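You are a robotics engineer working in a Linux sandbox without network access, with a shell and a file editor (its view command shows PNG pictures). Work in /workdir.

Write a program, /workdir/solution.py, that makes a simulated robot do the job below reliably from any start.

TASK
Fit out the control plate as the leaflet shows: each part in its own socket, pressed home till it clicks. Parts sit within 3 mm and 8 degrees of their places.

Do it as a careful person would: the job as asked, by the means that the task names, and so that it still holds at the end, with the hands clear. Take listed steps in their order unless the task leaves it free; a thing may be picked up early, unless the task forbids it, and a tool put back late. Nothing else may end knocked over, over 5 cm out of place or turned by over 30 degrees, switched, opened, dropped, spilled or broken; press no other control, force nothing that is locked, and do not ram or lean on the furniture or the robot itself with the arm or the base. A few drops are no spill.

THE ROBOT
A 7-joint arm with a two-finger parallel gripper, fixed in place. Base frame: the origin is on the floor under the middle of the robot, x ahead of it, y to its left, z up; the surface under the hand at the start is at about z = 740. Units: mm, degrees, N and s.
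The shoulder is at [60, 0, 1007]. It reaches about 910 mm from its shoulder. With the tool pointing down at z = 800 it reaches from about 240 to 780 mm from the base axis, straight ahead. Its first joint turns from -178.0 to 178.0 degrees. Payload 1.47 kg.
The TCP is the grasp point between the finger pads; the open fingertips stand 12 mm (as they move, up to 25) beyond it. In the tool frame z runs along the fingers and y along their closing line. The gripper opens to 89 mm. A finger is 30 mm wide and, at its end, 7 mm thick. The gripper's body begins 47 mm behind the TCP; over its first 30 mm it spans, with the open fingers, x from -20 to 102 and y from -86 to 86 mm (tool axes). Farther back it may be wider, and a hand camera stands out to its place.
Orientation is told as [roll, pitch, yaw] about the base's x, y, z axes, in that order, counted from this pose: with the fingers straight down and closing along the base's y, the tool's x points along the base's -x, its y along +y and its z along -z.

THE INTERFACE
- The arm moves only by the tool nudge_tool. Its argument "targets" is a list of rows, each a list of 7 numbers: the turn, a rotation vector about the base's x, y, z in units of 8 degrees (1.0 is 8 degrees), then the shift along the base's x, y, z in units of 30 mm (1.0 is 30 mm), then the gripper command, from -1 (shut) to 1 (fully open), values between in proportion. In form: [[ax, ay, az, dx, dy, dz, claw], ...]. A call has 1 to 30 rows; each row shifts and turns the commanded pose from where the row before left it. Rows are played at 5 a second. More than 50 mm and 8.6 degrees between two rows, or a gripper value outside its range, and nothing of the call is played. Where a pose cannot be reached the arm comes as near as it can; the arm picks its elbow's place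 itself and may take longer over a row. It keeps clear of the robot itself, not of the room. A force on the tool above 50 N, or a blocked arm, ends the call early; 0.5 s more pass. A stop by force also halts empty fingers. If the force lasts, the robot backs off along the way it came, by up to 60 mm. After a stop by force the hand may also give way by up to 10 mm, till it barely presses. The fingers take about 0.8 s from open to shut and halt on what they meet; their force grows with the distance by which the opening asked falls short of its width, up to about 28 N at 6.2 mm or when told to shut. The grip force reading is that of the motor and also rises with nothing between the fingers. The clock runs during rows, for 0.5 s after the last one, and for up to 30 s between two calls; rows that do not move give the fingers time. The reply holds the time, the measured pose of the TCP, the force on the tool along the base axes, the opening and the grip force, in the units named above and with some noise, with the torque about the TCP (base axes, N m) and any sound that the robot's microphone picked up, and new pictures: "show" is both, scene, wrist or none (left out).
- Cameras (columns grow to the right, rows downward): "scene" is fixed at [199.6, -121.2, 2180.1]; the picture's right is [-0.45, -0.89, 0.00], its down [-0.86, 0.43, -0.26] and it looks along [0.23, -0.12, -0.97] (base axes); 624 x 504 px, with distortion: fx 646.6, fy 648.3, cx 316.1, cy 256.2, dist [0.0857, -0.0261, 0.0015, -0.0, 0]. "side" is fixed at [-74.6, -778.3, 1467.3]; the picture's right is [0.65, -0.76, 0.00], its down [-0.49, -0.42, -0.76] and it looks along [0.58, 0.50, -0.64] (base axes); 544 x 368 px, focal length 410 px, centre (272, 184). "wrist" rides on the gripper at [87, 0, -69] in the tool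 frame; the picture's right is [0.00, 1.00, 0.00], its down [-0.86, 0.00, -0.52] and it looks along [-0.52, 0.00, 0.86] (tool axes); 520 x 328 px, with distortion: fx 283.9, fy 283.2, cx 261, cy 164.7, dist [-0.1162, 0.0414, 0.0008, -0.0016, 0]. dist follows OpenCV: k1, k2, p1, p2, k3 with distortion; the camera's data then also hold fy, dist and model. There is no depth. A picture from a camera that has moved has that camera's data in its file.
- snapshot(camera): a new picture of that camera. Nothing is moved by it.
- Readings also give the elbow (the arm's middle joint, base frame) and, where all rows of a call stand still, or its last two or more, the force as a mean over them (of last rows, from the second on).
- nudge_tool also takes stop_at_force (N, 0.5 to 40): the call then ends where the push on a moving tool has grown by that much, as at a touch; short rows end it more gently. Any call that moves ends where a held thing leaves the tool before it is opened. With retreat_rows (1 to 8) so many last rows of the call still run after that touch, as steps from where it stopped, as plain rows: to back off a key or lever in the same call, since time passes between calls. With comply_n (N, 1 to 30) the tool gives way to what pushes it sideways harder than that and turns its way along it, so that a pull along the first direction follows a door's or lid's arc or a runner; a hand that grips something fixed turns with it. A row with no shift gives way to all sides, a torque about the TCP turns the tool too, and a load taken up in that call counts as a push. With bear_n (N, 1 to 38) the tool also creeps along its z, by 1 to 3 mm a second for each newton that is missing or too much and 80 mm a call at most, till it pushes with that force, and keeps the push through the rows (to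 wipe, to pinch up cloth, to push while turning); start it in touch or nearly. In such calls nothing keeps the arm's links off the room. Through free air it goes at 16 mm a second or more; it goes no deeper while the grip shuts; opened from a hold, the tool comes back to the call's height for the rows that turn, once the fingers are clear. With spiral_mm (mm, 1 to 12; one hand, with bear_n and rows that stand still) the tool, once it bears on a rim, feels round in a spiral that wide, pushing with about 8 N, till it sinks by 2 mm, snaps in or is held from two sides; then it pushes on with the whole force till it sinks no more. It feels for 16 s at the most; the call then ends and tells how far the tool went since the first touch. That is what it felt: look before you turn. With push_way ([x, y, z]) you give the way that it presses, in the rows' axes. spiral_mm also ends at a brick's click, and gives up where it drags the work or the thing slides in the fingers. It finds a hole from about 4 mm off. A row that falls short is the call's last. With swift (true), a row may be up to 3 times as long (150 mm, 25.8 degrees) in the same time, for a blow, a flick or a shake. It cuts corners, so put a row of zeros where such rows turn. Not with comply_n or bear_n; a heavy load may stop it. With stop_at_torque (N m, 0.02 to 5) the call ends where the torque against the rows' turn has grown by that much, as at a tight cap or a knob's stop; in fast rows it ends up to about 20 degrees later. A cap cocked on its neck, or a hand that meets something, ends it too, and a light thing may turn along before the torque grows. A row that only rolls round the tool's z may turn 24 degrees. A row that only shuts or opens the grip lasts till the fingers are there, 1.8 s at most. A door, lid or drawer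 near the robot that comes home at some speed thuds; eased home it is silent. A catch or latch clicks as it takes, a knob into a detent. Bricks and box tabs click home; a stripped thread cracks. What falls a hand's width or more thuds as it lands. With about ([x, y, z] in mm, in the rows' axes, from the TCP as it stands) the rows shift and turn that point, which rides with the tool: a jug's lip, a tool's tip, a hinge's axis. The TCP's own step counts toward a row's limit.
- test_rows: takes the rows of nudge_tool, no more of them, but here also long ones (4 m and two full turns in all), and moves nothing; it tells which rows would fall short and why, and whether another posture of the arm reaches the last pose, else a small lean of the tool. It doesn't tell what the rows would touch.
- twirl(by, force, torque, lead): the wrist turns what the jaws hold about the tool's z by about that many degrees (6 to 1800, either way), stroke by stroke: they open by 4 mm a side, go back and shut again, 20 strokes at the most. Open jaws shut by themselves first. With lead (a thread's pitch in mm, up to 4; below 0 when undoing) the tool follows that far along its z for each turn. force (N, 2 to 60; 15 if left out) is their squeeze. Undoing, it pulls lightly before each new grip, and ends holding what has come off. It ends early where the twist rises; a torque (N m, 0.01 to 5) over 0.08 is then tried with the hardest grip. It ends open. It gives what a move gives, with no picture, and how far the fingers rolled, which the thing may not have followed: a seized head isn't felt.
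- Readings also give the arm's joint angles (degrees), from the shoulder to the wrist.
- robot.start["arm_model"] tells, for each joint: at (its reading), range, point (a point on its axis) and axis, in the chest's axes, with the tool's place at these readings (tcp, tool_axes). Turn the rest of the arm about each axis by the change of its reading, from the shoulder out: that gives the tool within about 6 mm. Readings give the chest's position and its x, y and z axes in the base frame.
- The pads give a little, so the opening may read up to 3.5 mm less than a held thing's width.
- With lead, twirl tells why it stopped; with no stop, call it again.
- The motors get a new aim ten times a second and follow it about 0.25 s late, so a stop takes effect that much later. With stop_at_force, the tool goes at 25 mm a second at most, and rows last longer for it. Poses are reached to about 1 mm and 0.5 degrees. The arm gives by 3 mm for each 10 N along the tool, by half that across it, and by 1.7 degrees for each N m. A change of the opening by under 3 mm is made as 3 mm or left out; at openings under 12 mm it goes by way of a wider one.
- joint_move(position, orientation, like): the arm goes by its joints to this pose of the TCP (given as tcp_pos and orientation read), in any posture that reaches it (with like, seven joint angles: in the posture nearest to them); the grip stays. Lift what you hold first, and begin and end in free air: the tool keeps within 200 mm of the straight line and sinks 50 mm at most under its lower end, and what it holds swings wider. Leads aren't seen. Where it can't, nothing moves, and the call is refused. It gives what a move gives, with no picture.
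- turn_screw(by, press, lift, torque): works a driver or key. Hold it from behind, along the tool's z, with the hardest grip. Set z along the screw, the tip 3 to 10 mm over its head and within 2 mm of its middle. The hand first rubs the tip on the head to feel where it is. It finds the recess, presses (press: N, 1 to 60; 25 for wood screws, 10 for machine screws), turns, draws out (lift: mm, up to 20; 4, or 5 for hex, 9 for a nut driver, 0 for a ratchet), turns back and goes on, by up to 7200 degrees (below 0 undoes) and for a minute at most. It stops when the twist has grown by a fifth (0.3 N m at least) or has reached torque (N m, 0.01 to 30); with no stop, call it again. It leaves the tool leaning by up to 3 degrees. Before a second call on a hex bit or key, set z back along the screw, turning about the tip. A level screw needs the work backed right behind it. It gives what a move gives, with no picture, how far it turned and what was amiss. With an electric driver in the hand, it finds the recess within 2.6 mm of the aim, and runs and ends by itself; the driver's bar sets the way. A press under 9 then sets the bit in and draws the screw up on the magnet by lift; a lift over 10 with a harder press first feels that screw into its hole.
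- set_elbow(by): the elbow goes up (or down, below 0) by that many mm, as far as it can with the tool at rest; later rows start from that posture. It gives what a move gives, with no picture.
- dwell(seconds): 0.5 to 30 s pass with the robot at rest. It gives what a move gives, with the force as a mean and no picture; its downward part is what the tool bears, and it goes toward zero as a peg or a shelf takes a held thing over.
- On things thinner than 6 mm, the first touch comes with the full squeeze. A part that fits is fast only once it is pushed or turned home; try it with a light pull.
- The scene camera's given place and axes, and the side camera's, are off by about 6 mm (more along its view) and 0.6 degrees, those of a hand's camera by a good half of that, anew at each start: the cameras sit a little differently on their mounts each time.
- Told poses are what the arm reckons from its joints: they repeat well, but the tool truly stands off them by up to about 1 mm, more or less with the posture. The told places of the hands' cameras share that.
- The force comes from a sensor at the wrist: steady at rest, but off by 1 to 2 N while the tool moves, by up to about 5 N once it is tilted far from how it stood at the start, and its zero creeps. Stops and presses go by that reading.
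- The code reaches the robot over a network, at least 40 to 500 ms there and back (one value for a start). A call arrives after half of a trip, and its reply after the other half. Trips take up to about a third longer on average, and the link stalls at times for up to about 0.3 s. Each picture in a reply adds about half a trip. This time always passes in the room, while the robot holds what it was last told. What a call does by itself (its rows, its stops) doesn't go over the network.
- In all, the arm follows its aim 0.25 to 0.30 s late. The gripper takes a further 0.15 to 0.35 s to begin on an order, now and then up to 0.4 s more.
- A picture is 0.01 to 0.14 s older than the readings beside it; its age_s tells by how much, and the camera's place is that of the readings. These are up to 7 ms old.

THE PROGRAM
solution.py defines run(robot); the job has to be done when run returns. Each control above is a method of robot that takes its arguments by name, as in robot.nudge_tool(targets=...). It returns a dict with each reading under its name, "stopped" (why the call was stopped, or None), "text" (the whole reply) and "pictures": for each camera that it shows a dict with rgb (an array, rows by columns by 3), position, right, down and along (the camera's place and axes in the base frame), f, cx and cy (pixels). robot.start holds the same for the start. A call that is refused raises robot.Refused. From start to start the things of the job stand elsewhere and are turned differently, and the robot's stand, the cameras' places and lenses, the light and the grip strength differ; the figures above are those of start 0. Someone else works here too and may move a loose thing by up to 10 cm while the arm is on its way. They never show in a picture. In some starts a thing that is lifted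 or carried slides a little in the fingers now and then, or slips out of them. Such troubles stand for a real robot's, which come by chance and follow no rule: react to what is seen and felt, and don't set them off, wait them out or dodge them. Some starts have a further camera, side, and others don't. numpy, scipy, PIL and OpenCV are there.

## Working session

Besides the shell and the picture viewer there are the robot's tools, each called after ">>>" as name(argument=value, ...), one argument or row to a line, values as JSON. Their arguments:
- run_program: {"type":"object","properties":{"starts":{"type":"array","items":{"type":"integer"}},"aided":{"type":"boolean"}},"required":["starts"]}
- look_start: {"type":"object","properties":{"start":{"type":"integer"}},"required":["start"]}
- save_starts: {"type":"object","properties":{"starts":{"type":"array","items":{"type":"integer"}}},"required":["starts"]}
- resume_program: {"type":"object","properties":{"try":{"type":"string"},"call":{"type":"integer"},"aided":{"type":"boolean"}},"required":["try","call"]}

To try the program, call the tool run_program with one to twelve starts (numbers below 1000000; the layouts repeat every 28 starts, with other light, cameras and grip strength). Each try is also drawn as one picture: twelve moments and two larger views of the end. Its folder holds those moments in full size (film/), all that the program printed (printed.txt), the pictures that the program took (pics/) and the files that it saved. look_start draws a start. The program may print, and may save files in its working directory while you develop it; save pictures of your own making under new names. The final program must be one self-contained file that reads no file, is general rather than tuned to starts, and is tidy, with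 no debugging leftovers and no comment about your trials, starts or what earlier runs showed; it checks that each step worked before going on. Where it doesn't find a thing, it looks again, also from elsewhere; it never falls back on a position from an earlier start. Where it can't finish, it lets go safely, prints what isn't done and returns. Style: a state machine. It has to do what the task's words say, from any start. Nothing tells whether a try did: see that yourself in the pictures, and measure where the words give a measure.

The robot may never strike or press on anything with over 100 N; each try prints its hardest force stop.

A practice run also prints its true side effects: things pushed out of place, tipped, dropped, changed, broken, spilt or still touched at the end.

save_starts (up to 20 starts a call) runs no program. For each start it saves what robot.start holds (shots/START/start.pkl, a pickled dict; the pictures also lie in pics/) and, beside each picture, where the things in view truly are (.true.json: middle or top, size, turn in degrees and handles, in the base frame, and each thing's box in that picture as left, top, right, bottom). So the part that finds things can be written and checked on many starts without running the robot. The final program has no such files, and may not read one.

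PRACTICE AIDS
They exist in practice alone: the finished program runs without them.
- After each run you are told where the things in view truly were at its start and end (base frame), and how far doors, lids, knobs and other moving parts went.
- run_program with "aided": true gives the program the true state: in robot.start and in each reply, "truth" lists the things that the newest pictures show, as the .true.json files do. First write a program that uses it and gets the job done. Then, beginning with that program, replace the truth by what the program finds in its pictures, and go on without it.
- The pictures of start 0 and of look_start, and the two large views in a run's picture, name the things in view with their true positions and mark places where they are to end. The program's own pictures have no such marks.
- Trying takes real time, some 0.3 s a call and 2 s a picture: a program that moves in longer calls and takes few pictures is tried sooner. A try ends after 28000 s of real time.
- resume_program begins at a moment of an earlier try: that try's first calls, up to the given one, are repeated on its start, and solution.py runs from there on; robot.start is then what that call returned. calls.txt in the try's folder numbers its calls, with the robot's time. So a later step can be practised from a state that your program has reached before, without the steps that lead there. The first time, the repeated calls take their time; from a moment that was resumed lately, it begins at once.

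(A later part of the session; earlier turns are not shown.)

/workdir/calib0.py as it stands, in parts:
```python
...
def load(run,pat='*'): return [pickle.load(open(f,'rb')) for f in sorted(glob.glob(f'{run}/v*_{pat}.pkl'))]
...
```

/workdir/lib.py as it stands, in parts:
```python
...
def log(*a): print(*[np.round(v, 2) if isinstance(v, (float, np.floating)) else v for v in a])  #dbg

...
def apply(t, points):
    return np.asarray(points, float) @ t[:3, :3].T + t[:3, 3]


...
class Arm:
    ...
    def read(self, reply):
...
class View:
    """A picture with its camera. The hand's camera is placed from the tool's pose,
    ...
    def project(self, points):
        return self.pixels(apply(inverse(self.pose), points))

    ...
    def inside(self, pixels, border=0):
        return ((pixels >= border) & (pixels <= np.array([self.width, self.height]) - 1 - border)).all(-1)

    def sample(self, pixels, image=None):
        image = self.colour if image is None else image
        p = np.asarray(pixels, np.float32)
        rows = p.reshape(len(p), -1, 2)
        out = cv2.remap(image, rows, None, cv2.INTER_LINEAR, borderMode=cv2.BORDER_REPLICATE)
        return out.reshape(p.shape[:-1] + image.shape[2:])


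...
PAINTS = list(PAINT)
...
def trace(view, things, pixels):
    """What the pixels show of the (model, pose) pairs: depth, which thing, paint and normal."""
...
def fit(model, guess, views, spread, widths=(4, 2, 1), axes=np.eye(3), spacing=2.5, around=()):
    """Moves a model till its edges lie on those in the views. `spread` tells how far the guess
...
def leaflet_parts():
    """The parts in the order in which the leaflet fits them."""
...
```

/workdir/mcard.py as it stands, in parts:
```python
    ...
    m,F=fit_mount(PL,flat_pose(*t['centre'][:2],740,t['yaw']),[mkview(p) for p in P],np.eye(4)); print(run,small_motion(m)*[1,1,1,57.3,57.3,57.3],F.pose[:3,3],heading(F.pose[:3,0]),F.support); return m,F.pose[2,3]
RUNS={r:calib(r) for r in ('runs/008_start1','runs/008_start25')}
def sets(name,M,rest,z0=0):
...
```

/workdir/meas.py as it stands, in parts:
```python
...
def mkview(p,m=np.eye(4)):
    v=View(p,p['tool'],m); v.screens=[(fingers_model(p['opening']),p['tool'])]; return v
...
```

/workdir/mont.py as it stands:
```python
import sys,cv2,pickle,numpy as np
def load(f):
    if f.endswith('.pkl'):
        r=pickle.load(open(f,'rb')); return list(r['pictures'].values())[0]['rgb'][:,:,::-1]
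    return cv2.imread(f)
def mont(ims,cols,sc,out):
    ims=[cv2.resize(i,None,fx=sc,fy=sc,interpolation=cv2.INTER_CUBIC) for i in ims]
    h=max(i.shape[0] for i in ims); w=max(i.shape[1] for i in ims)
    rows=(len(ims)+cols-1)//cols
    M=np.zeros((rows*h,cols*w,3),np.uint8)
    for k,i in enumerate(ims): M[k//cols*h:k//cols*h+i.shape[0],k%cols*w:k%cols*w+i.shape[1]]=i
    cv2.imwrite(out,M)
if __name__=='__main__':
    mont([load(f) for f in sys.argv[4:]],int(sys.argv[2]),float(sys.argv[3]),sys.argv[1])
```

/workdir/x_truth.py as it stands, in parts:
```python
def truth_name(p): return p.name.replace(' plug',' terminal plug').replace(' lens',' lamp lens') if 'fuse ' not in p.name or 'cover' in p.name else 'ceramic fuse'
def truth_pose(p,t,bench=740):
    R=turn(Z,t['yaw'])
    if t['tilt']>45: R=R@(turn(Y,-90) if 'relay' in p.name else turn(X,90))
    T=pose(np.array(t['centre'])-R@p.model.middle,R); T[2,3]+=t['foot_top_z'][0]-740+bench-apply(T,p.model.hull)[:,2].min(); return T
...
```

```bash
cd /workdir && cat > cl.py <<'E'
import sys,re
skip=('time_s','tcp_pos','orientation','ft_force','mean force','wrist_torque','opening:','grasp_force','joint','elbow','chest','stops so','  travel','  lifted')
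prev=None
for l in open(sys.argv[1]):
    l=l.rstrip()
    if l.startswith(skip) or not l: continue
    m=re.match(r'    \[(.*)\] \[(.*)\] ',l)
    if m:
        a,b=[list(map(float,g.split())) for g in m.groups()]; print(f'{a[2]:.1f}:{b[2]:.0f}',end=' '); prev=1; continue
    if l.startswith('   ~'): print('<'+l[5:60].replace("{'heard': ",'').replace('} None','').replace('{} stopped in row','')+'>',end=' '); continue
    print(re.sub(r' +',' ',l)[:130],end='\n' if l.startswith(('  seen','  set','calib','NO')) else ' |')
E
python3 cl.py runs/010_start5/printed.txt | cut -c1-620
```

```text
calib 6 [ 0.62 3.19 -3.43 -0.31 0.08 -0.02] [535.95 206.15 740.79] -91.48 0.76
control box found [0.35 0.2 0.6 ] 0.38 0.85 | lean 0.0 76.0 56.0 64.0 True | at [-0.19 0.32 -0.34] [0.1 0.1 0. ] 75.9 | gripped 56.1 27.5 [0.3 0.2 0.1] | in hand [ 0.18 0.16 0.02 -0.06 0.1 -0.08] 0.73 1189 | plate [ 0.19 -0.16 0.25] 0.11 0.7 1679 | ready [ 0.08 0.72 10.23] [ 0.2 -0.1 -1.4] |9.2:1 7.8:3 7.3:5 6.4:8 5.6:10 5.2:12 4.9:14 <'snap'> 0.7:12 0.6:14 0.5:18 0.5:20 0.4:24 -0.3:26 -1.6:27  seen [-0.15 0.15 0.82] 0.28 0.78
flame card found [0.52 0.03 0.21] 0.22 0.58 | lean 0.0 32.0 12.0 24.0 True | at [ 0.06 0.27 -0.39] [0.1 0.1 0.1] 31.7 | gripped 12.1 27.9 [0.1 0. 0. ] | in hand [ 0.46 0.06 -0.7 0.12 -0.31 0.15] 0.67 529 | plate [0.32 0.03 0.57] 0.01 0.63 2234 | ready [-0.87 -0.23 8.77] [0.2 0.2 0. ] |8.5:2 6.7:4 6.6:6 6.2:8 5.0:10 4.6:13 4.1:14 <'snap'> 0.4:12 0.4:15 0.4:18 0.4:22 0.3:26 0.1:29 -0.0:32  seen [-0.1 0.92 0.93] 0.54 0.69
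orange relay found [ 0.18 -0.34 0.16] 1.75 0.71 | lean 60.0 48.0 28.0 48.0 False | at [-0.15 0.29 0.49] [-0.2 -0.1 -0.6] 48.0 | gripped 27.9 27.7 [ 0. -0.2 -0.3] | in hand [-0.6 0.05 0.21 0.08 -1.28 -0.06] 0.64 531 |< 8: the force on the tool changed by a>  set [-0.28 0.09 0.15] [ 0.4 -0.1 0.4] 27.9
orange relay found [0.22 0.16 0.25] 0.31 0.84 | lean 0.0 42.0 22.0 30.0 True | at [0.14 0.06 0.54] [ 0.3 -0.2 0.2] 42.5 | gripped 22.0 27.4 [0. 0. 0.2] | in hand [-0.17 0.13 -0.06 -0.13 -0.04 0.04] 0.82 424 | plate [ 0.19 -0.11 0.6 ] 0.07 0.53 1911 | ready [-0.13 -0.14 8.8 ] [ 0.2 -0.3 -0.2] |7.5:2 6.7:4 6.3:6 5.7:10 4.2:12 3.8:14 <'snap'> 0.5:12 0.5:14 0.5:18 0.5:21 0.5:25 0.4:29 0.2:32 -1.6:32  seen [0.01 0.59 0.62] 0.31 0.85
blue relay found [ 0.67 0.93 -0.06] 1.76 0.73 | lean -30.0 48.0 28.0 48.0 False | at [ 0.14 -0.28 0.5 ] [ 0.5 -0.1 0.5] 48.0 | gripped 27.9 28.1 [ 0.6 -0.2 0.7] | refused it found no way there; nothing moved |swing failed (np.float64(70.12963866519517), np.float64(90.56540936822923)) |yellow relay found [-0.35 -1.12 0.08] 1.03 0.67 | lean 60.0 48.0 28.0 48.0 False | at [-0.22 0.2 0.2 ] [-0.6 -0.6 -1.2] 48.4 | gripped 27.9 28.0 [-0.7 -0.8 -1.1] | in hand [ 0.19 0.11 0.23 0.23 -1.26 -0.06] 0.66 536 |< 7: the force on the tool changed by a>  set [-0.09 0.12 0.52] [ 0.3 -0.2 0.4] 27.9
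yellow relay found [-0.27 0.24 0.28] 0.14 0.85 | lean 0.0 42.0 22.0 34.0 True | at [-0.08 -0.03 -0.59] [ 0.2 -0.1 0.2] 41.6 | gripped 22.0 27.9 [-0.1 -0.1 0. ] | in hand [ 0.34 0.07 -0.85 -0.06 -0.16 0.17] 0.79 428 | plate [0.53 0.12 0.73] 0.1 0.52 1552 | ready [-0.08 -0.24 8.39] [ 0.6 -0.3 0.5] |7.4:2 6.5:5 6.0:8 5.5:10 4.4:12 3.4:13 <'snap'> 0.5:11 0.4:16 0.4:19 0.4:23 0.3:27 0.2:30 -0.8:32 -2.1:32  seen [0.38 0.84 0.62] 0.17 0.84
green plug found [-0.23 0.09 -0.16] 0.07 0.76 | lean 0.0 64.0 51.0 71.0 False | at [0.19 0.17 0.36] [ 0.4 -0.1 -0.1] 63.6 | gripped 50.8 27.3 [ 0.4 -0.2 0.2] | in hand [-0.17 -0.04 0.04 0.35 -0.49 0.05] 0.71 661 |< 6: the force on the tool changed by a>  set [ 0.36 -0.11 -0.1 ] [0.2 0. 0.3] 50.8
green plug found [ 0.05 -0.05 -0.17] 0.23 0.58 | lean 55.0 71.0 51.0 71.0 False | at [-0.24 0.63 0.1 ] [-0.5 -0.5 -1.1] 70.8 | gripped 50.8 27.5 [-0.6 -0.7 -1.2] | in hand [ -2.89 0.23 8.5 0.19 -17.37 0.01] 0.7 453 |< 6: the force on the tool changed by a>  set [-0.74 0.72 0.39] [0.4 0. 0.5] 50.8
green plug found [-2.23 0.57 -0.35] 0.2 0.61 | lean 0.0 36.0 16.0 28.0 True | at [ 0.44 -0.24 0.11] [ 0.2 -0.1 -0.1] 36.1 | gripped 16.1 27.9 [ 0.1 -0.2 0.1] | in hand [-0.28 -0.08 -0.08 0.07 -0.03 0.08] 0.64 338 | plate [ 0.54 -0.15 0.41] 0.23 0.43 882 | ready [-0.15 0.03 9.79] [ 0.2 -0.1 -0.4] |7.9:1 7.0:3 6.5:5 6.1:8 5.0:9 4.5:12 3.9:14 <'snap'> -0.0:11 -0.1:15 -0.1:18 -0.1:22 -0.1:26 -0.1:30 -0.1:34  seen [-1.59 0.07 0.59] 0.21 0.67
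brown plug found [-0.34 0.04 -0.05] 0.19 0.62 | lean 60.0 50.0 30.0 50.0 False | at [-0.03 0.33 -0.21] [-0.4 -0.3 -0.8] 49.9 | gripped 29.9 27.9 [-0.3 -0.1 -0.9] | in hand [-0.93 0.03 -0.91 0.28 3.22 -0.35] 0.57 373 |< 7: the force on the tool changed by a>  set [0.17 0.36 0.35] [0.4 0. 0.5] 29.9
brown plug found [ 0.9 -1.49 0.08] 0.6 0.79 | lean 0.0 36.0 16.0 28.0 True | at [-0.52 0.19 -0.13] [0.1 0. 0. ] 36.1 | gripped 16.1 27.6 [0.2 0.1 0. ] | in hand [ 0.19 0.37 3.42 0.07 -0.17 0.27] 0.37 268 | plate [ 0.52 0.18 -0.02] 0.06 0.53 1654 | ready [-0.16 0.24 10.01] [ 0.2 0.1 -0.3] |7.9:0 7.1:2 6.2:5 6.0:7 4.6:10 4.2:13 3.8:15 <'snap'> -0.2:11 -0.3:16 -0.3:20 -0.3:24 -0.3:28 -0.4:32 -0.7:35  seen [-0.6 -0.53 0.33] 1.54 0.62
white plug found [-0.03 0.95 0.12] 0.06 0.69 | lean -30.0 43.0 23.0 43.0 False | at [ 0.02 -0.26 0.48] [0.6 0. 0.4] 42.9 | gripped 23.1 28.0 [ 0.6 -0.2 0.3] | in hand [ 0.18 -0.05 -0.61 -0.16 0.21 0.21] 0.69 253 |< 6: the force on the tool changed by a>  set [0.51 0.07 1.16] [-0.7 -0.7 -1.2] 22.9
white plug found [0.85 0.26 0.26] 0.14 0.71 | lean 0.0 36.0 16.0 28.0 True | at [ 0.03 -0.36 -0.01] [ 0.3 0. -0.2] 35.6 | gripped 16.1 28.0 [ 0.2 0. -0.2] |<{} the held thing left the tool; the commanded pose is > swing failed (np.float64(192.91447944204486), np.float64(116.1115998155995)) |fuse 1 found [ 0.59 -0.51 0.02] 0.35 0.73 | lean 0.0 34.0 14.0 18.0 True | at [ 0.01 -0.09 -0.44] [ 0.2 -0.1 -0.1] 33.7 | gripped 14.1 28.1 [ 0.3 -0.1 -0.2] | in hand [ 0.44 -0.05 -0.36 0. -0.04 0.15] 0.64 250 | plate [0.82 0.13 0.06] 0.15 0.51 1936 | ready [ 0.12 0.38 10.88] [1.1 1.3 0.2] |10.3:3 9.4:6 8.8:8 6.2:7 <'snap'> 4.
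fuse 2 found [-0.82 -0.85 -0.08] 0.27 0.75 | lean 0.0 34.0 14.0 18.0 True | at [-0.27 0.34 -0.44] [ 0.1 -0.3 0. ] 33.7 | gripped 14.1 28.1 [ 0. -0.3 0.1] | in hand [ 0.23 -0.18 -0.69 0. -0.22 -0.15] 0.64 259 | plate [0.85 0.13 0.36] 0.15 0.53 1970 | ready [ 0.03 -0.15 11.15] [ 0.7 -0.1 0.1] |10.1:3 9.6:6 8.4:8 6.0:7 <'snap'> 5.2:9 5.0:12 4.8:16 4.2:21 4.2:25 4.2:30 4.2:34  seen [2.09 0.01 5.59] 0.55 0.75
fuse cover found [-1.18 0.18 -0.77] 0.43 0.67 | lean 0.0 86.0 66.0 78.0 True | at [-0.77 0.86 0.37] [ 0.2 -0.3 0. ] 86.0 | gripped 66.0 27.1 [ 0.2 -0.1 0. ] | in hand [ 1.37 0.23 -0.07 0.35 -1.59 -0.17] 0.71 480 | plate [ 0.85 0.29 -0.03] 0.12 0.58 1889 | ready [-0.17 -0.16 18.98] [ 0.2 -0.2 -0.4] |16.6:-0 14.5:-0 13.3:-0 10.8:-0 8.7:-0 6.3:-0 5.1:-0 2.7:-0 2.4:3 2.0:6 1.8:10 <'snap'> 0.6:12 0.5:17 0.3:21  seen [-0.16 0.51 0.26] 0.87 0.78
red lens found [-0.67 -0.02 0.21] 0.36 0.81 | lean 0.0 42.0 22.0 26.0 True | at [ 0.05 0.12 -0.32] [-0.8 0.9 3.1] 42.5 | gripped 21.6 27.7 [-0.1 -0.2 0.5] | in hand [-0.02 -0.06 0.74 0.06 0.3 -0.01] 0.68 173 | plate [1.23 0.17 0.16] 0.22 0.4 2045 | ready [0.06 0.41 9.63] [ 0.2 -0.1 -0.1] |7.6:-0 5.2:-0 3.4:-0 1.1:-0 1.0:4 1.0:6 1.1:11 1.0:15 <'snap'> -0.2:18 -0.6:21 -1.8:22 -3.1:25 -4.4:27 -4.5:31  seen [-0.03 0.49 0.41] 1.08 0.7
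green lens found [ 0.17 -0.37 0. ] 0.36 0.79 | lean 0.0 42.0 22.0 26.0 True | at [0.13 0.47 0.08] [ 0.1 -0.3 -0.1] 42.0 | gripped 22.0 27.6 [0. 0.1 0.6] | in hand [-0.39 -0.09 0.35 0.01 0.13 -0. ] 0.49 188 | plate [0.93 0.16 0.27] 0.2 0.46 1895 | ready [-0.03 -0.15 8.99] [ 0.2 -0.2 0. ] |7.0:-0 5.0:-0 3.8:-0 1.8:0 0.8:5 0.8:7 0.7:11 0.6:15 <'snap'> -0.4:18 -1.3:21 -3.5:21 -5.9:21 -6.0:26 -6.0:30  seen [0.11 0. 0.15] 0.37 0.64
timer knob found [-0.28 -0.8 0.14] 3.69 0.83 | lean 0.0 43.4 23.4 27.4 True | at [-0.13 0.11 0.28] [ 0.3 -0.1 -0.1] 43.1 | gripped 23.1 27.9 [ 0.3 0. -0.1] | in hand [-1.08 -0.07 0.82 0.02 2.47 -0.07] 0.75 182 | plate [1.13 0.13 0.08] 0.2 0.5 1802 | ready [-0.39 0.24 11.12] [ 0.5 -0.2 0. ] |9.2:-0 7.4:0 5.5:-0 3.4:-0 1.5:1 1.3:4 1.1:9 1.1:11 1.0:15 <'snap'> 0.0:19 -0.8:21 -2.4:23 -4.5:24 -5.3:26  seen [-0.68 -0.19 1.56] 1.92 0.81
```

```bash
cd /workdir && python3 cl.py runs/010_start22/printed.txt | cut -c1-720 | head -12; grep -n "left the tool" runs/010_start*/printed.txt | cut -c1-250; ls runs/010_start22/*.pkl | xargs -n1 basename | tr '\n' ' '
```

```text
calib 6 [-0.2 -3.15 -0.45 0.03 -0.35 0.12] [560.69 -38.9 740.42] -90.07 0.76
control box found [-0.2 -0.51 0.38] 0.21 0.85 | lean 0.0 72.0 52.0 64.0 True | at [-0.42 -0.11 -0.14] [ 0. 0. -0.1] 72.0 | gripped 52.0 27.8 [-0.2 0. -0.1] | in hand [ 0.28 0.09 -0.13 0.13 -0.03 0.07] 0.68 1088 | plate [0.2 0.31 0.8 ] 0.17 0.72 1279 | ready [ 0.17 0.02 10.59] [ 0. 0.1 -1.9] |9.1:-1 7.7:1 6.9:3 6.4:6 5.2:8 4.8:10 4.1:12 <'snap'> 0.7:10 -0.3:10 -0.4:16 -0.5:20 -0.6:23 -0.7:26 -0.8:29  seen [0.01 0.29 0.1 ] 0.22 0.68
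flame card found [-0.08 -0.31 -0.16] 0.13 0.61 | lean 0.0 32.0 12.0 24.0 True | at [ 0.03 0.53 -0.04] [-0.2 0.3 -0.3] 32.4 | gripped 12.0 27.9 [-0.2 0.1 -0.2] | in hand [ 0.22 0.1 -0.67 -0.3 -0.08 0.36] 0.66 541 | plate [ 0.03 -0.09 0.2 ] 0.09 0.63 2353 | ready [-0.1 0.08 8.79] [-0.2 0.1 -0.3] |7.8:2 6.9:4 6.6:6 6.1:9 5.0:11 4.5:14 4.1:14 <'snap'> 0.4:12 0.4:16 0.4:19 0.4:23 0.4:26 0.3:29 0.2:33  seen [-0.54 1.27 0.9 ] 0.57 0.69
orange relay found [-1.43 -0.27 0.47] 1.14 0.73 | lean 60.0 48.0 28.0 48.0 False | at [ 0.1 0.19 -0.11] [ 1.3 -1.5 -1.3] 48.8 | gripped 27.9 28.1 [ 1.7 -1.6 -0.4] | refused it found no way there; nothing moved |swing failed (np.float64(43.94699696196421), np.float64(94.33729516301808)) |blue relay found [-0.59 -2.93 -0.05] 7.7 0.62 | lean 60.0 48.0 28.0 48.0 False |< 1: the force on the tool changed by a> < 3: the force on the tool passed its l>  at [ 0.02 -0.79 0.02] [2.2 1.4 0.1] 48.0 | gripped 27.9 28.4 [ 3.3 2.9 -1.8] | refused it found no way there; nothing moved |swing failed (np.float64(187.2681753108469), np.float64(99.13475556681207)) |yellow relay found [-1.74 -1.26 0.06] 2.32 0.18 | lean 60.0 48.0 28
green plug found [2.39 2.93 0.55] 0.6 0.47 | lean 60.0 71.0 51.0 71.0 False |< 2: the force on the tool changed by a>  at [1.17 0.99 5.18] [-8.3 -1.2 40. ] 71.6 |< 3: the force on the tool passed its l>  gripped 51.2 22.2 [ 3.8 4.1 -0.4] | in hand [ 7.35 0.38 -6.29 0.62 3.83 -0.6 ] 0.4 619 |< 2: the force on the tool passed its l> < 4: the force on the tool changed by a>  set [ 4.48 2.51 12.65] [-1.7 -2.7 0.5] 50.8
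green plug found [ 5.42 -2.59 0.68] 0.82 0.4 | lean 0.0 36.0 16.0 28.0 True | at [ 0.01 0.14 -0.15] [ 0.2 0.3 -0.3] 35.6 | gripped 16.0 27.7 [ 0.3 0.3 -0.3] | in hand [ 5.63 0.2 -11.34 0.12 0.19 0.07] 0.64 396 | plate [ 0.51 -0.48 0.32] 0.25 0.38 904 | ready [0.1 0.47 9.47] [ 0. 0.1 -0.9] |8.6:-0 7.3:3 6.8:6 6.8:11 6.7:15 6.7:20 6.7:24 6.6:28 6.6:30 6.6:35  seen [-1.5 0.05 7.42] 10.37 0.68
brown plug found [-0.11 -0.33 0.01] 0.29 0.77 | lean 0.0 50.0 30.0 50.0 False | at [-0.15 0.15 -0.23] [ 0.1 0.1 -0.3] 49.7 | gripped 30.0 27.5 [ 0.1 0.2 -0.2] | in hand [ 0.09 0.1 0.23 -0.02 -0.04 0.15] 0.64 296 |< 3: the force on the tool passed its l> < 3: the force on the tool changed by a>  set [1.7 0.47 9.26] [0.2 0.1 0.1] 30.0
brown plug found [-1.58 1.71 -0.13] 7.69 0.2 | lean -30.0 50.0 30.0 50.0 False |< 2: the force on the tool changed by a>  at [-0.6 0.35 5.29] [-20.6 -8.7 42.9] 53.6 |< 1: the force on the tool passed its l>  gripped 43.9 1.0 [-4. -3.7 3.3] |NO ROUTE
NO ROUTE
NO ROUTE
NO ROUTE
NO ROUTE
runs/010_start5/printed.txt:250:   ~ {} the held thing left the tool; the commanded pose is now the measured one
v000_plate.pkl v001_plate.pkl v002_plate.pkl v003_plate.pkl v004_plate.pkl v005_plate.pkl v006_control_box.pkl v007_control_box_hover.pkl v008_control_box_pushed.pkl v009_control_box_done.pkl v010_flame_card.pkl v011_flame_card_hover.pkl v012_flame_card_pushed.pkl v013_flame_card_done.pkl v014_orange_relay.pkl v015_blue_relay.pkl v016_yellow_relay.pkl v017_green_plug.pkl v018_green_plug_held.pkl v019_green_plug.pkl v020_green_plug_held.pkl v021_green_plug.pkl v022_green_plug_hover.pkl v023_green_plug_pushed.pkl v024_green_plug_done.pkl v025_brown_plug.pkl v026_brown_plug_held.pkl v027_brown_plug.pkl v028_end.pkl 
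```

View /workdir/runs/010_start22/film.png

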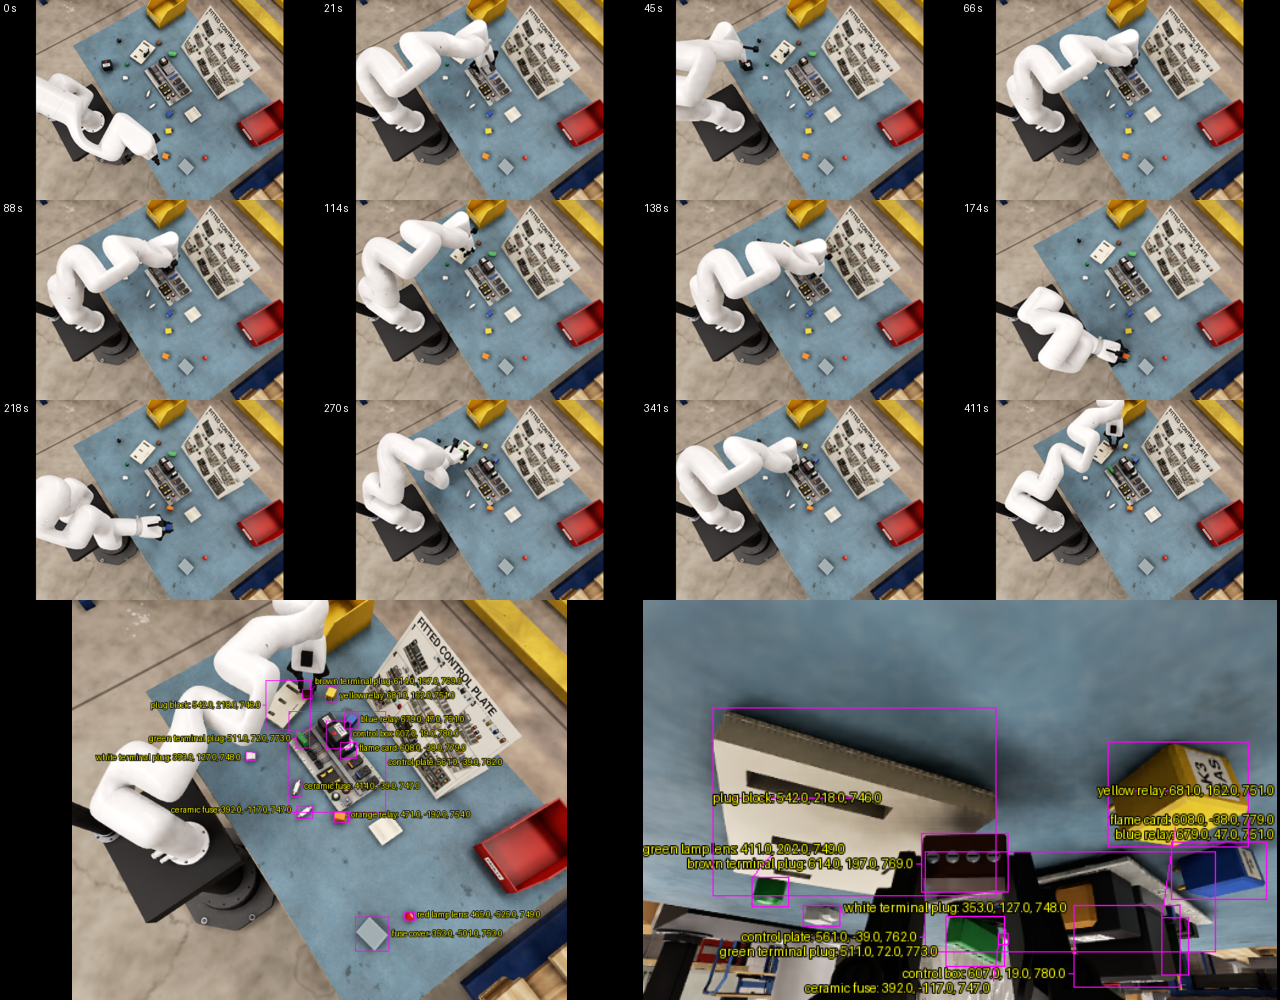

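```bash
cd /workdir
cat > col0.py <<'E'
from meas import *
import json
exec(open('x_truth.py').read())
rows={}; cov=[]; B=[]
for s in range(28):
    st=pickle.load(open(f'shots/{s}/start.pkl','rb'))
    for cam in ('scene','wrist'):
        v=View(st['pictures'][cam]); things=json.load(open(f'shots/{s}/pics/000_{cam}.true.json'))['things']
        g=np.stack(np.meshgrid(np.arange(300,750,10.),np.arange(-450,450,10.),[740.]),-1).reshape(-1,3); u=v.project(g); u=u[v.inside(u)]
        c=v.sample(u,v.rgb).astype(float); k=np.log((c[:,2]+c[:,1]+10)/(2*c[:,0]+10)); c=c[(k>np.percentile(k,55))&(k<np.percentile(k,90))]; b=np.median(c,0); B.append((s,cam,b))
        for t in things:
            if cam=='wrist' and t['name']!='fuse cover': continue
            u=v.project(np.array([*t['centre'][:2],t['foot_top_z'][1]])); x0,y0,x1,y1=t['box']; u=np.array([(x0+x1)/2,(y0+y1)/2])-.5
            if not v.inside(u,12): continue
            x,y=u.round().astype(int); rows.setdefault(t['name'],[]).append(np.median(v.rgb[y-1:y+2,x-1:x+2].reshape(-1,3),0)/b*(120,150,160))
            if t['name']=='fuse cover': cov.append(cv2.getRectSubPix(v.rgb,(90,90),(float(x),float(y)))[:,:,::-1])
print('scene',' '.join(str(b.astype(int)) for s,c,b in B if c=='scene')); print('wrist',' '.join(str(b.astype(int)) for s,c,b in B if c=='wrist'))
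for n,r in rows.items(): print(n,len(r),*np.percentile(r,[15,50,85],axis=0).astype(int))
mont(cov[:36],12,1.2,'/tmp/m.png')
E
python3 col0.py
```

```text
Traceback (most recent call last):
  File "/workdir/col0.py", line 13, in <module>
    u=v.project(np.array([*t['centre'][:2],t['foot_top_z'][1]])); x0,y0,x1,y1=t['box']; u=np.array([(x0+x1)/2,(y0+y1)/2])-.5
                                                                              ~^^^^^^^
KeyError: 'box'
```

View /tmp/m.png

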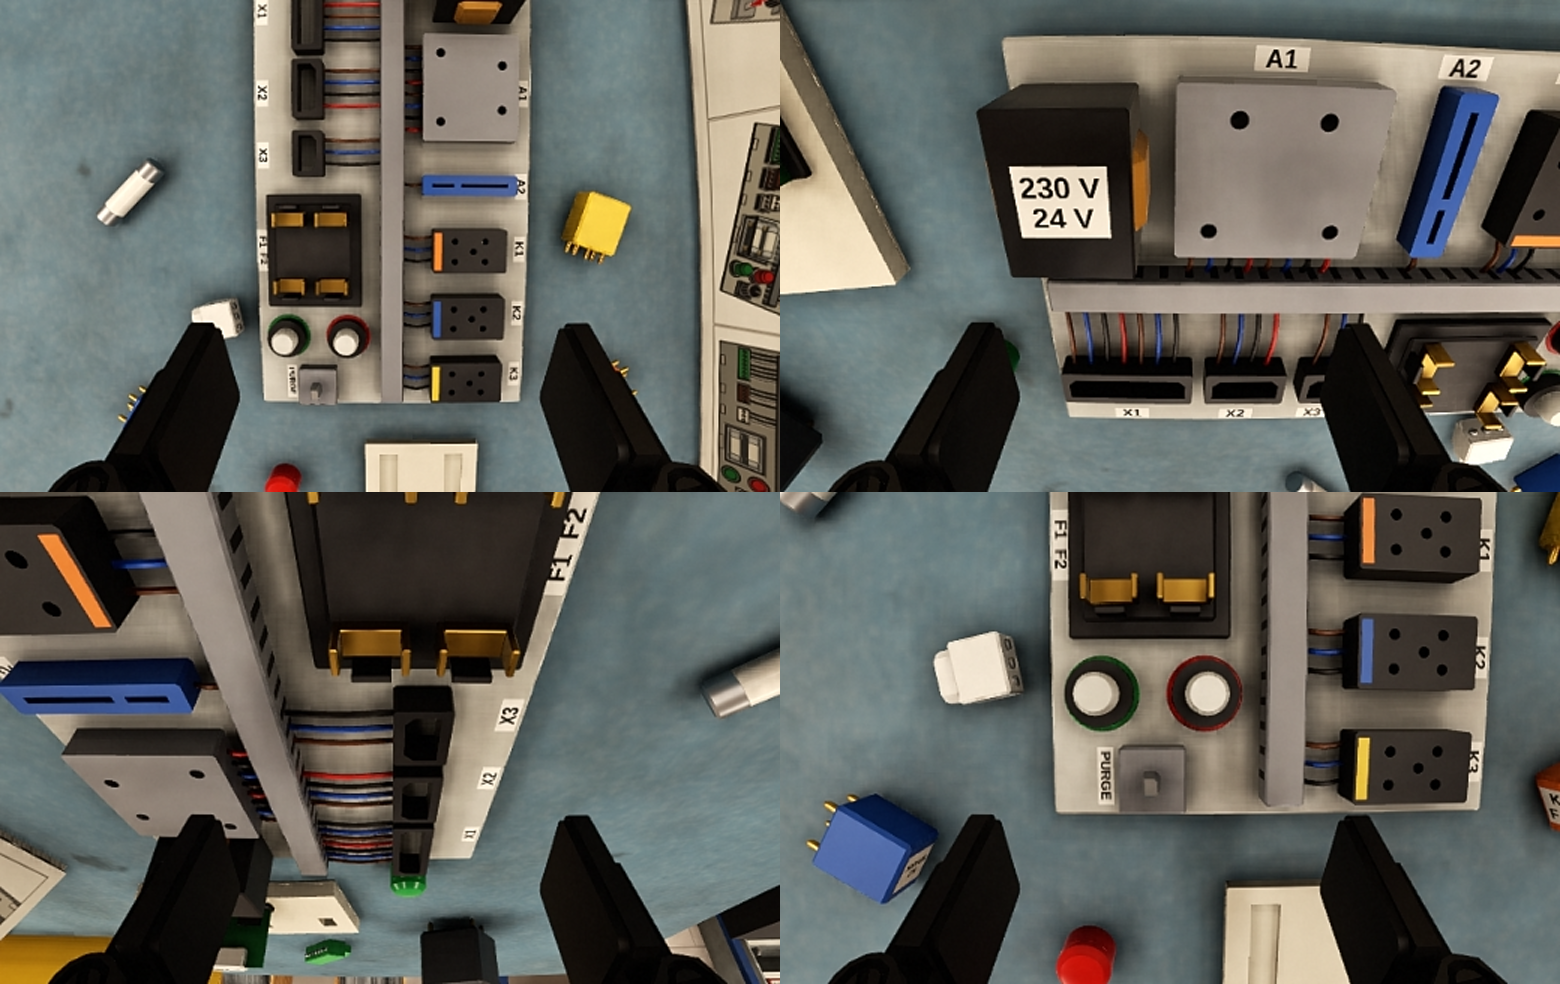

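```bash
cd /workdir && sed -i "s/if cam=='wrist' and t\['name'\]!='fuse cover': continue/if 'box' not in t or cam=='wrist' and t['name']!='fuse cover': continue/" col0.py && rm /tmp/m.png && python3 col0.py
```

```text
scene [118 140 142] [119 135 136] [114 140 150] [ 91 119 131] [105 128 132] [119 147 165] [ 98 122 138] [125 148 151] [ 83 105 118] [105 140 163] [125 131 130] [118 140 143] [122 151 160] [ 90 112 118] [132 154 162] [109 131 138] [108 131 131] [101 122 125] [116 141 152] [121 136 134] [ 92 119 138] [129 154 154] [112 137 149] [153 178 184] [131 151 154] [108 139 148] [155 188 202] [115 148 162]
wrist [119 138 136] [131 156 163] [133 155 165] [143 173 182] [115 144 149] [120 146 159] [122 149 159] [159 187 187] [115 144 158] [117 143 155] [110 124 125] [133 145 146] [113 144 158] [118 144 153] [145 167 172] [111 130 131] [124 144 143] [108 128 132] [107 130 145] [136 151 145] [ 95 125 147] [132 156 155] [108 128 139] [152 166 166] [119 134 135] [129 167 180] [136 165 177] [135 164 177]
control plate 28 [104 105 100] [163 164 163] [183 185 182]
control box 28 [93 64 60] [199 203 200] [240 238 238]
orange relay 28 [231 159  51] [254 169  71] [277 186  98]
blue relay 28 [ 51 100 190] [ 62 108 202] [ 88 131 209]
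yellow relay 27 [233 222  69] [254 233  88] [273 247 109]
flame card 27 [110 118 104] [210 213 206] [234 241 236]
green terminal plug 28 [ 81 199  96] [107 205 117] [118 208 127]
brown terminal plug 27 [121  70  42] [138  91  66] [154 109  84]
white terminal plug 28 [233 249 248] [256 261 257] [280 280 273]
ceramic fuse 56 [231 246 242] [257 265 258] [283 288 275]
fuse cover 49 [144 162 163] [168 185 185] [208 226 230]
red lamp lens 28 [192  28  19] [216  36  27] [235  68  60]
green lamp lens 27 [ 32 150  57] [ 37 158  63] [ 53 169  74]
timer knob 28 [44 41 38] [72 71 68] [106 107 104]
plug block 9 [119 113  96] [214 200 187] [238 233 221]
fuse cradle 16 [234 236 221] [246 245 227] [276 269 237]
```

View /tmp/m.png

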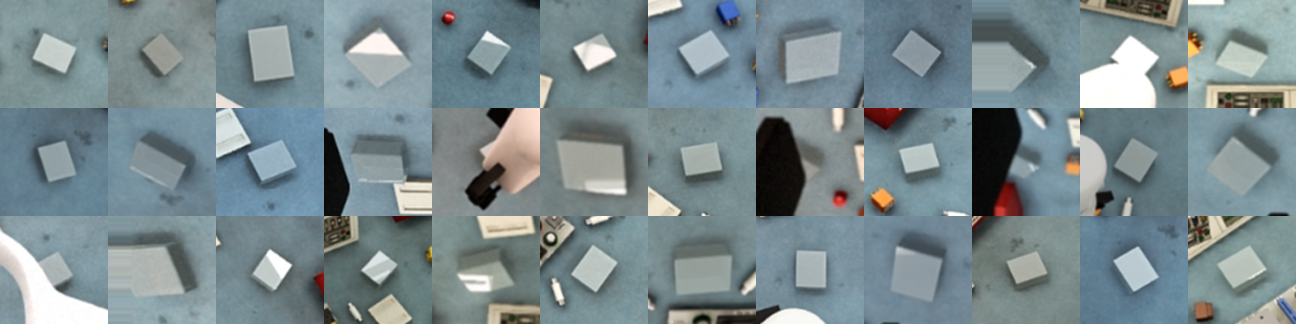

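```bash
cd /workdir && cat > col1.py <<'E'
from meas import *
exec(open('x_truth.py').read())
def tone(rgb):
    m=rgb.mean(-1); return np.stack([np.log(m+15),(rgb[...,0]-rgb[...,1])/(m+25),((rgb[...,0]+rgb[...,1])/2-rgb[...,2])/(m+25)],-1)
parts=leaflet_parts(); S={}
for run in ('runs/008_start1','runs/008_start25','runs/010_start5'):
    P=load(run); import mparts
    m=mparts.RUNS[run][0] if run in mparts.RUNS else P[-1]['mount']
    c=P[0]['rgb'].reshape(-1,3).astype(float); k=np.log((c[:,2]+c[:,1]+10)/(2*c[:,0]+10)); b0=np.median(c[(k>np.percentile(k,60))&(k<np.percentile(k,90))],0); ex=[]
    for p in P:
        t=tone(p['rgb']*(120,150,160)/b0).reshape(-1,3); ok=np.linalg.norm(t[:,1:]-(-.178,-.149),axis=1)<.06
        b=np.percentile(p['rgb'].reshape(-1,3)[ok],60,axis=0); ex.append(b.mean()/b0.mean()); rgb=np.minimum(p['rgb']*(120,150,160)/b,255)
        for part in parts[:9]+parts[10:]:
            if p['tag'] not in (part.name,truth_name(part).replace(' ','_')): continue
            v=mkview(p,m); ts=[t for t in p['truth'] if t['name']==truth_name(part)]
            if not ts: continue
            t=min(ts,key=lambda t:np.linalg.norm(v.project(np.array(t['centre']))-[261,145]))
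            F=fit(part.model,truth_pose(part,t,740.5),[v],(3,3,.3,.1,.1,3),(5,3,1.5,1))
            u=v.project(apply(F.pose,part.model.hull)); g=np.stack(np.meshgrid(np.arange(u[:,0].min(),u[:,0].max()),np.arange(u[:,1].min(),u[:,1].max())),-1).reshape(-1,2).round(); g=g[v.inside(g)]
            if not len(g): continue
            d,w,pa,n=trace(v,[(part.model,F.pose),*v.screens],g); c=rgb[g[:,1].astype(int),g[:,0].astype(int)]
            for k in np.unique(pa[w==0]):
                for top in (0,1):
                    sel=(w==0)&(pa==k)&((n[:,2]>.7)==top)
                    if sel.sum()>25: S.setdefault((PAINTS[k]+('L' if 'lens' in part.name else ''),top),[]).append(np.median(c[sel],0))
    print(run,b0,np.percentile(ex,[0,10,50,90,100]))
for k in sorted(S): a=np.array(S[k]); t=tone(a); print(k,len(a),np.median(a,0).astype(int),np.median(t,0),t.std(0))
E
python3 col1.py 2>&1 | tail -n +3
```

```text
blue relay
w=21.89  d=28.01  z0=6.83  z1=39.92  b=1.46  lw=17.06  ld=17.10  r=1.30  t=1.71
     [([414.1, -427.7, 751.6], 0.57), ([322.8, -514.2, 751.4], 0.6)]
brown terminal plug
dl=-0.06  d=15.91  z0=7.97  z1=27.87  b=0.89  nl=1.54  nd=4.69  cut=2.92  t=0.23  tx=0.68?  ty=0.57
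     [([406.5, 101.7, 748.6], 0.5), ([460.5, 14.5, 748.5], 0.58)]
white terminal plug
dl=0.12  d=15.87  z0=8.01  z1=28.10  b=0.99  nl=1.38  nd=5.02  cut=3.20  t=2.12  tx=1.08  ty=1.05
     [([354.5, -93.3, 748.6], 0.51), ([606.5, -46.8, 748.5], 0.58)]
control box
w=56.04  d=52.02  z0=8.48  z1=54.51  b=3.03  lw=42.13  ld=20.13  ly=9.03  by=-12.99  br=6.08  bz=56.02  r=2.21
     [([566.6, 75.2, 769.0], 0.52), ([390.2, -30.5, 768.9], 0.55)]
flame card
t=1.58  w=51.81  f0=10.13  f1=13.56  z1=49.10  tw=12.00  tl=28.23  t0=38.52  t1=50.11  b=1.20  fw=12.29  fl=51.77  bx=5.96  by0=3.98  by1=20.23  bz0=13.30  bz1=27.72  kx=5.30  ky0=-20.23  ky1=-3.92  kz0=13.60?  kz1=21.66
     [([556.5, 161.7, 768.9], 0.34), ([537.8, 77.0, 768.8], 0.26)]
ceramic fuse
r=6.79  rc=6.87  c=15.34  l=25.62
     [([355.0, -479.4, 747.6], 0.55), ([386.5, -232.4, 747.6], 0.4), ([648.6, -278.4, 747.5], 0.51), ([634.3, -340.2, 747.5], 0.52)]
fuse cover
w=66.05  d=53.58  h=25.94
     [([430.6, -384.9, 753.5], 0.4)]
green lamp lens
r=10.95  z1=14.61  r2=8.54  z2=17.69
     [([486.5, 61.8, 749.5], 0.7), ([590.5, 3.0, 749.4], 0.73)]
timer knob
r=11.92  h=16.96  w=2.12  y0=1.09  y1=10.39
     [([411.6, -177.0, 749.3], 0.66), ([371.3, 137.7, 749.2], 0.57)]
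runs/008_start1 [137. 164. 172.] [0.76 0.86 0.97 1.06 1.13]
runs/008_start25 [120. 155. 168.] [0.79 0.87 0.98 1.09 1.15]
runs/010_start5 [123. 148. 163.] [0.87 0.91 0.98 1.07 1.13]
('black', 0) 42 [15 16 14] [ 3.41 -0.04 -0.03] [0.44 0.06 0.09]
('black', 1) 50 [41 40 36] [4.01 0.   0.03] [0.45 0.03 0.03]
('blue', 0) 23 [13 35 81] [ 4.08 -0.34 -0.83] [0.31 0.09 0.21]
('blue', 1) 29 [ 46  75 150] [ 4.64 -0.28 -0.72] [0.33 0.09 0.18]
('board', 0) 17 [18 56 25] [ 3.88 -0.56  0.22] [0.4  0.21 0.03]
('board', 1) 17 [ 60 108  67] [ 4.54 -0.41  0.15] [0.26 0.16 0.06]
('brass', 0) 42 [91 74 30] [4.39 0.11 0.51] [0.41 0.11 0.19]
('brass', 1) 26 [159 135  72] [4.91 0.15 0.54] [0.19 0.07 0.1 ]
('brown', 0) 17 [47 26 18] [3.74 0.4  0.37] [0.31 0.1  0.1 ]
('brown', 1) 17 [121  69  44] [4.52 0.45 0.47] [0.17 0.11 0.11]
('clear', 0) 7 [100 120 121] [ 4.87 -0.13 -0.09] [0.15 0.02 0.02]
('clear', 1) 9 [163 178 179] [ 5.24 -0.09 -0.05] [0.04 0.01 0.01]
('green', 0) 12 [29 85 46] [ 4.27 -0.76  0.21] [0.31 0.1  0.04]
('green', 1) 12 [ 82 180  95] [ 4.89 -0.68  0.26] [0.08 0.08 0.03]
('greenL', 0) 16 [16 79 34] [ 4.07 -0.97  0.25] [0.3  0.08 0.04]
('greenL', 1) 16 [ 44 153  71] [ 4.69 -0.97  0.31] [0.17 0.2  0.05]
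('metal', 0) 27 [78 90 94] [ 4.63 -0.13 -0.1 ] [0.13 0.04 0.03]
('metal', 1) 27 [170 173 168] [5.22 0.   0.02] [0.16 0.03 0.03]
('orange', 0) 6 [122  63  19] [4.48 0.73 0.76] [0.22 0.11 0.14]
('orange', 1) 7 [225 146  47] [5.01 0.48 0.83] [0.12 0.2  0.1 ]
('red', 0) 15 [85  9  7] [3.91 1.19 0.65] [0.23 0.26 0.12]
('red', 1) 17 [207  64  54] [4.86 1.01 0.55] [0.23 0.37 0.19]
('redL', 0) 8 [113  13  11] [4.12 1.36 0.73] [0.24 0.12 0.06]
('redL', 1) 8 [199  46  36] [4.74 1.33 0.75] [0.11 0.33 0.18]
('white', 0) 82 [157 158 146] [5.13 0.   0.07] [0.24 0.04 0.05]
('white', 1) 97 [233 236 229] [ 5.51 -0.    0.03] [0.13 0.03 0.03]
('yellow', 0) 7 [120  96  24] [4.56 0.25 0.9 ] [0.22 0.05 0.12]
('yellow', 1) 8 [230 209  69] [5.2  0.11 0.77] [0.14 0.06 0.11]
```

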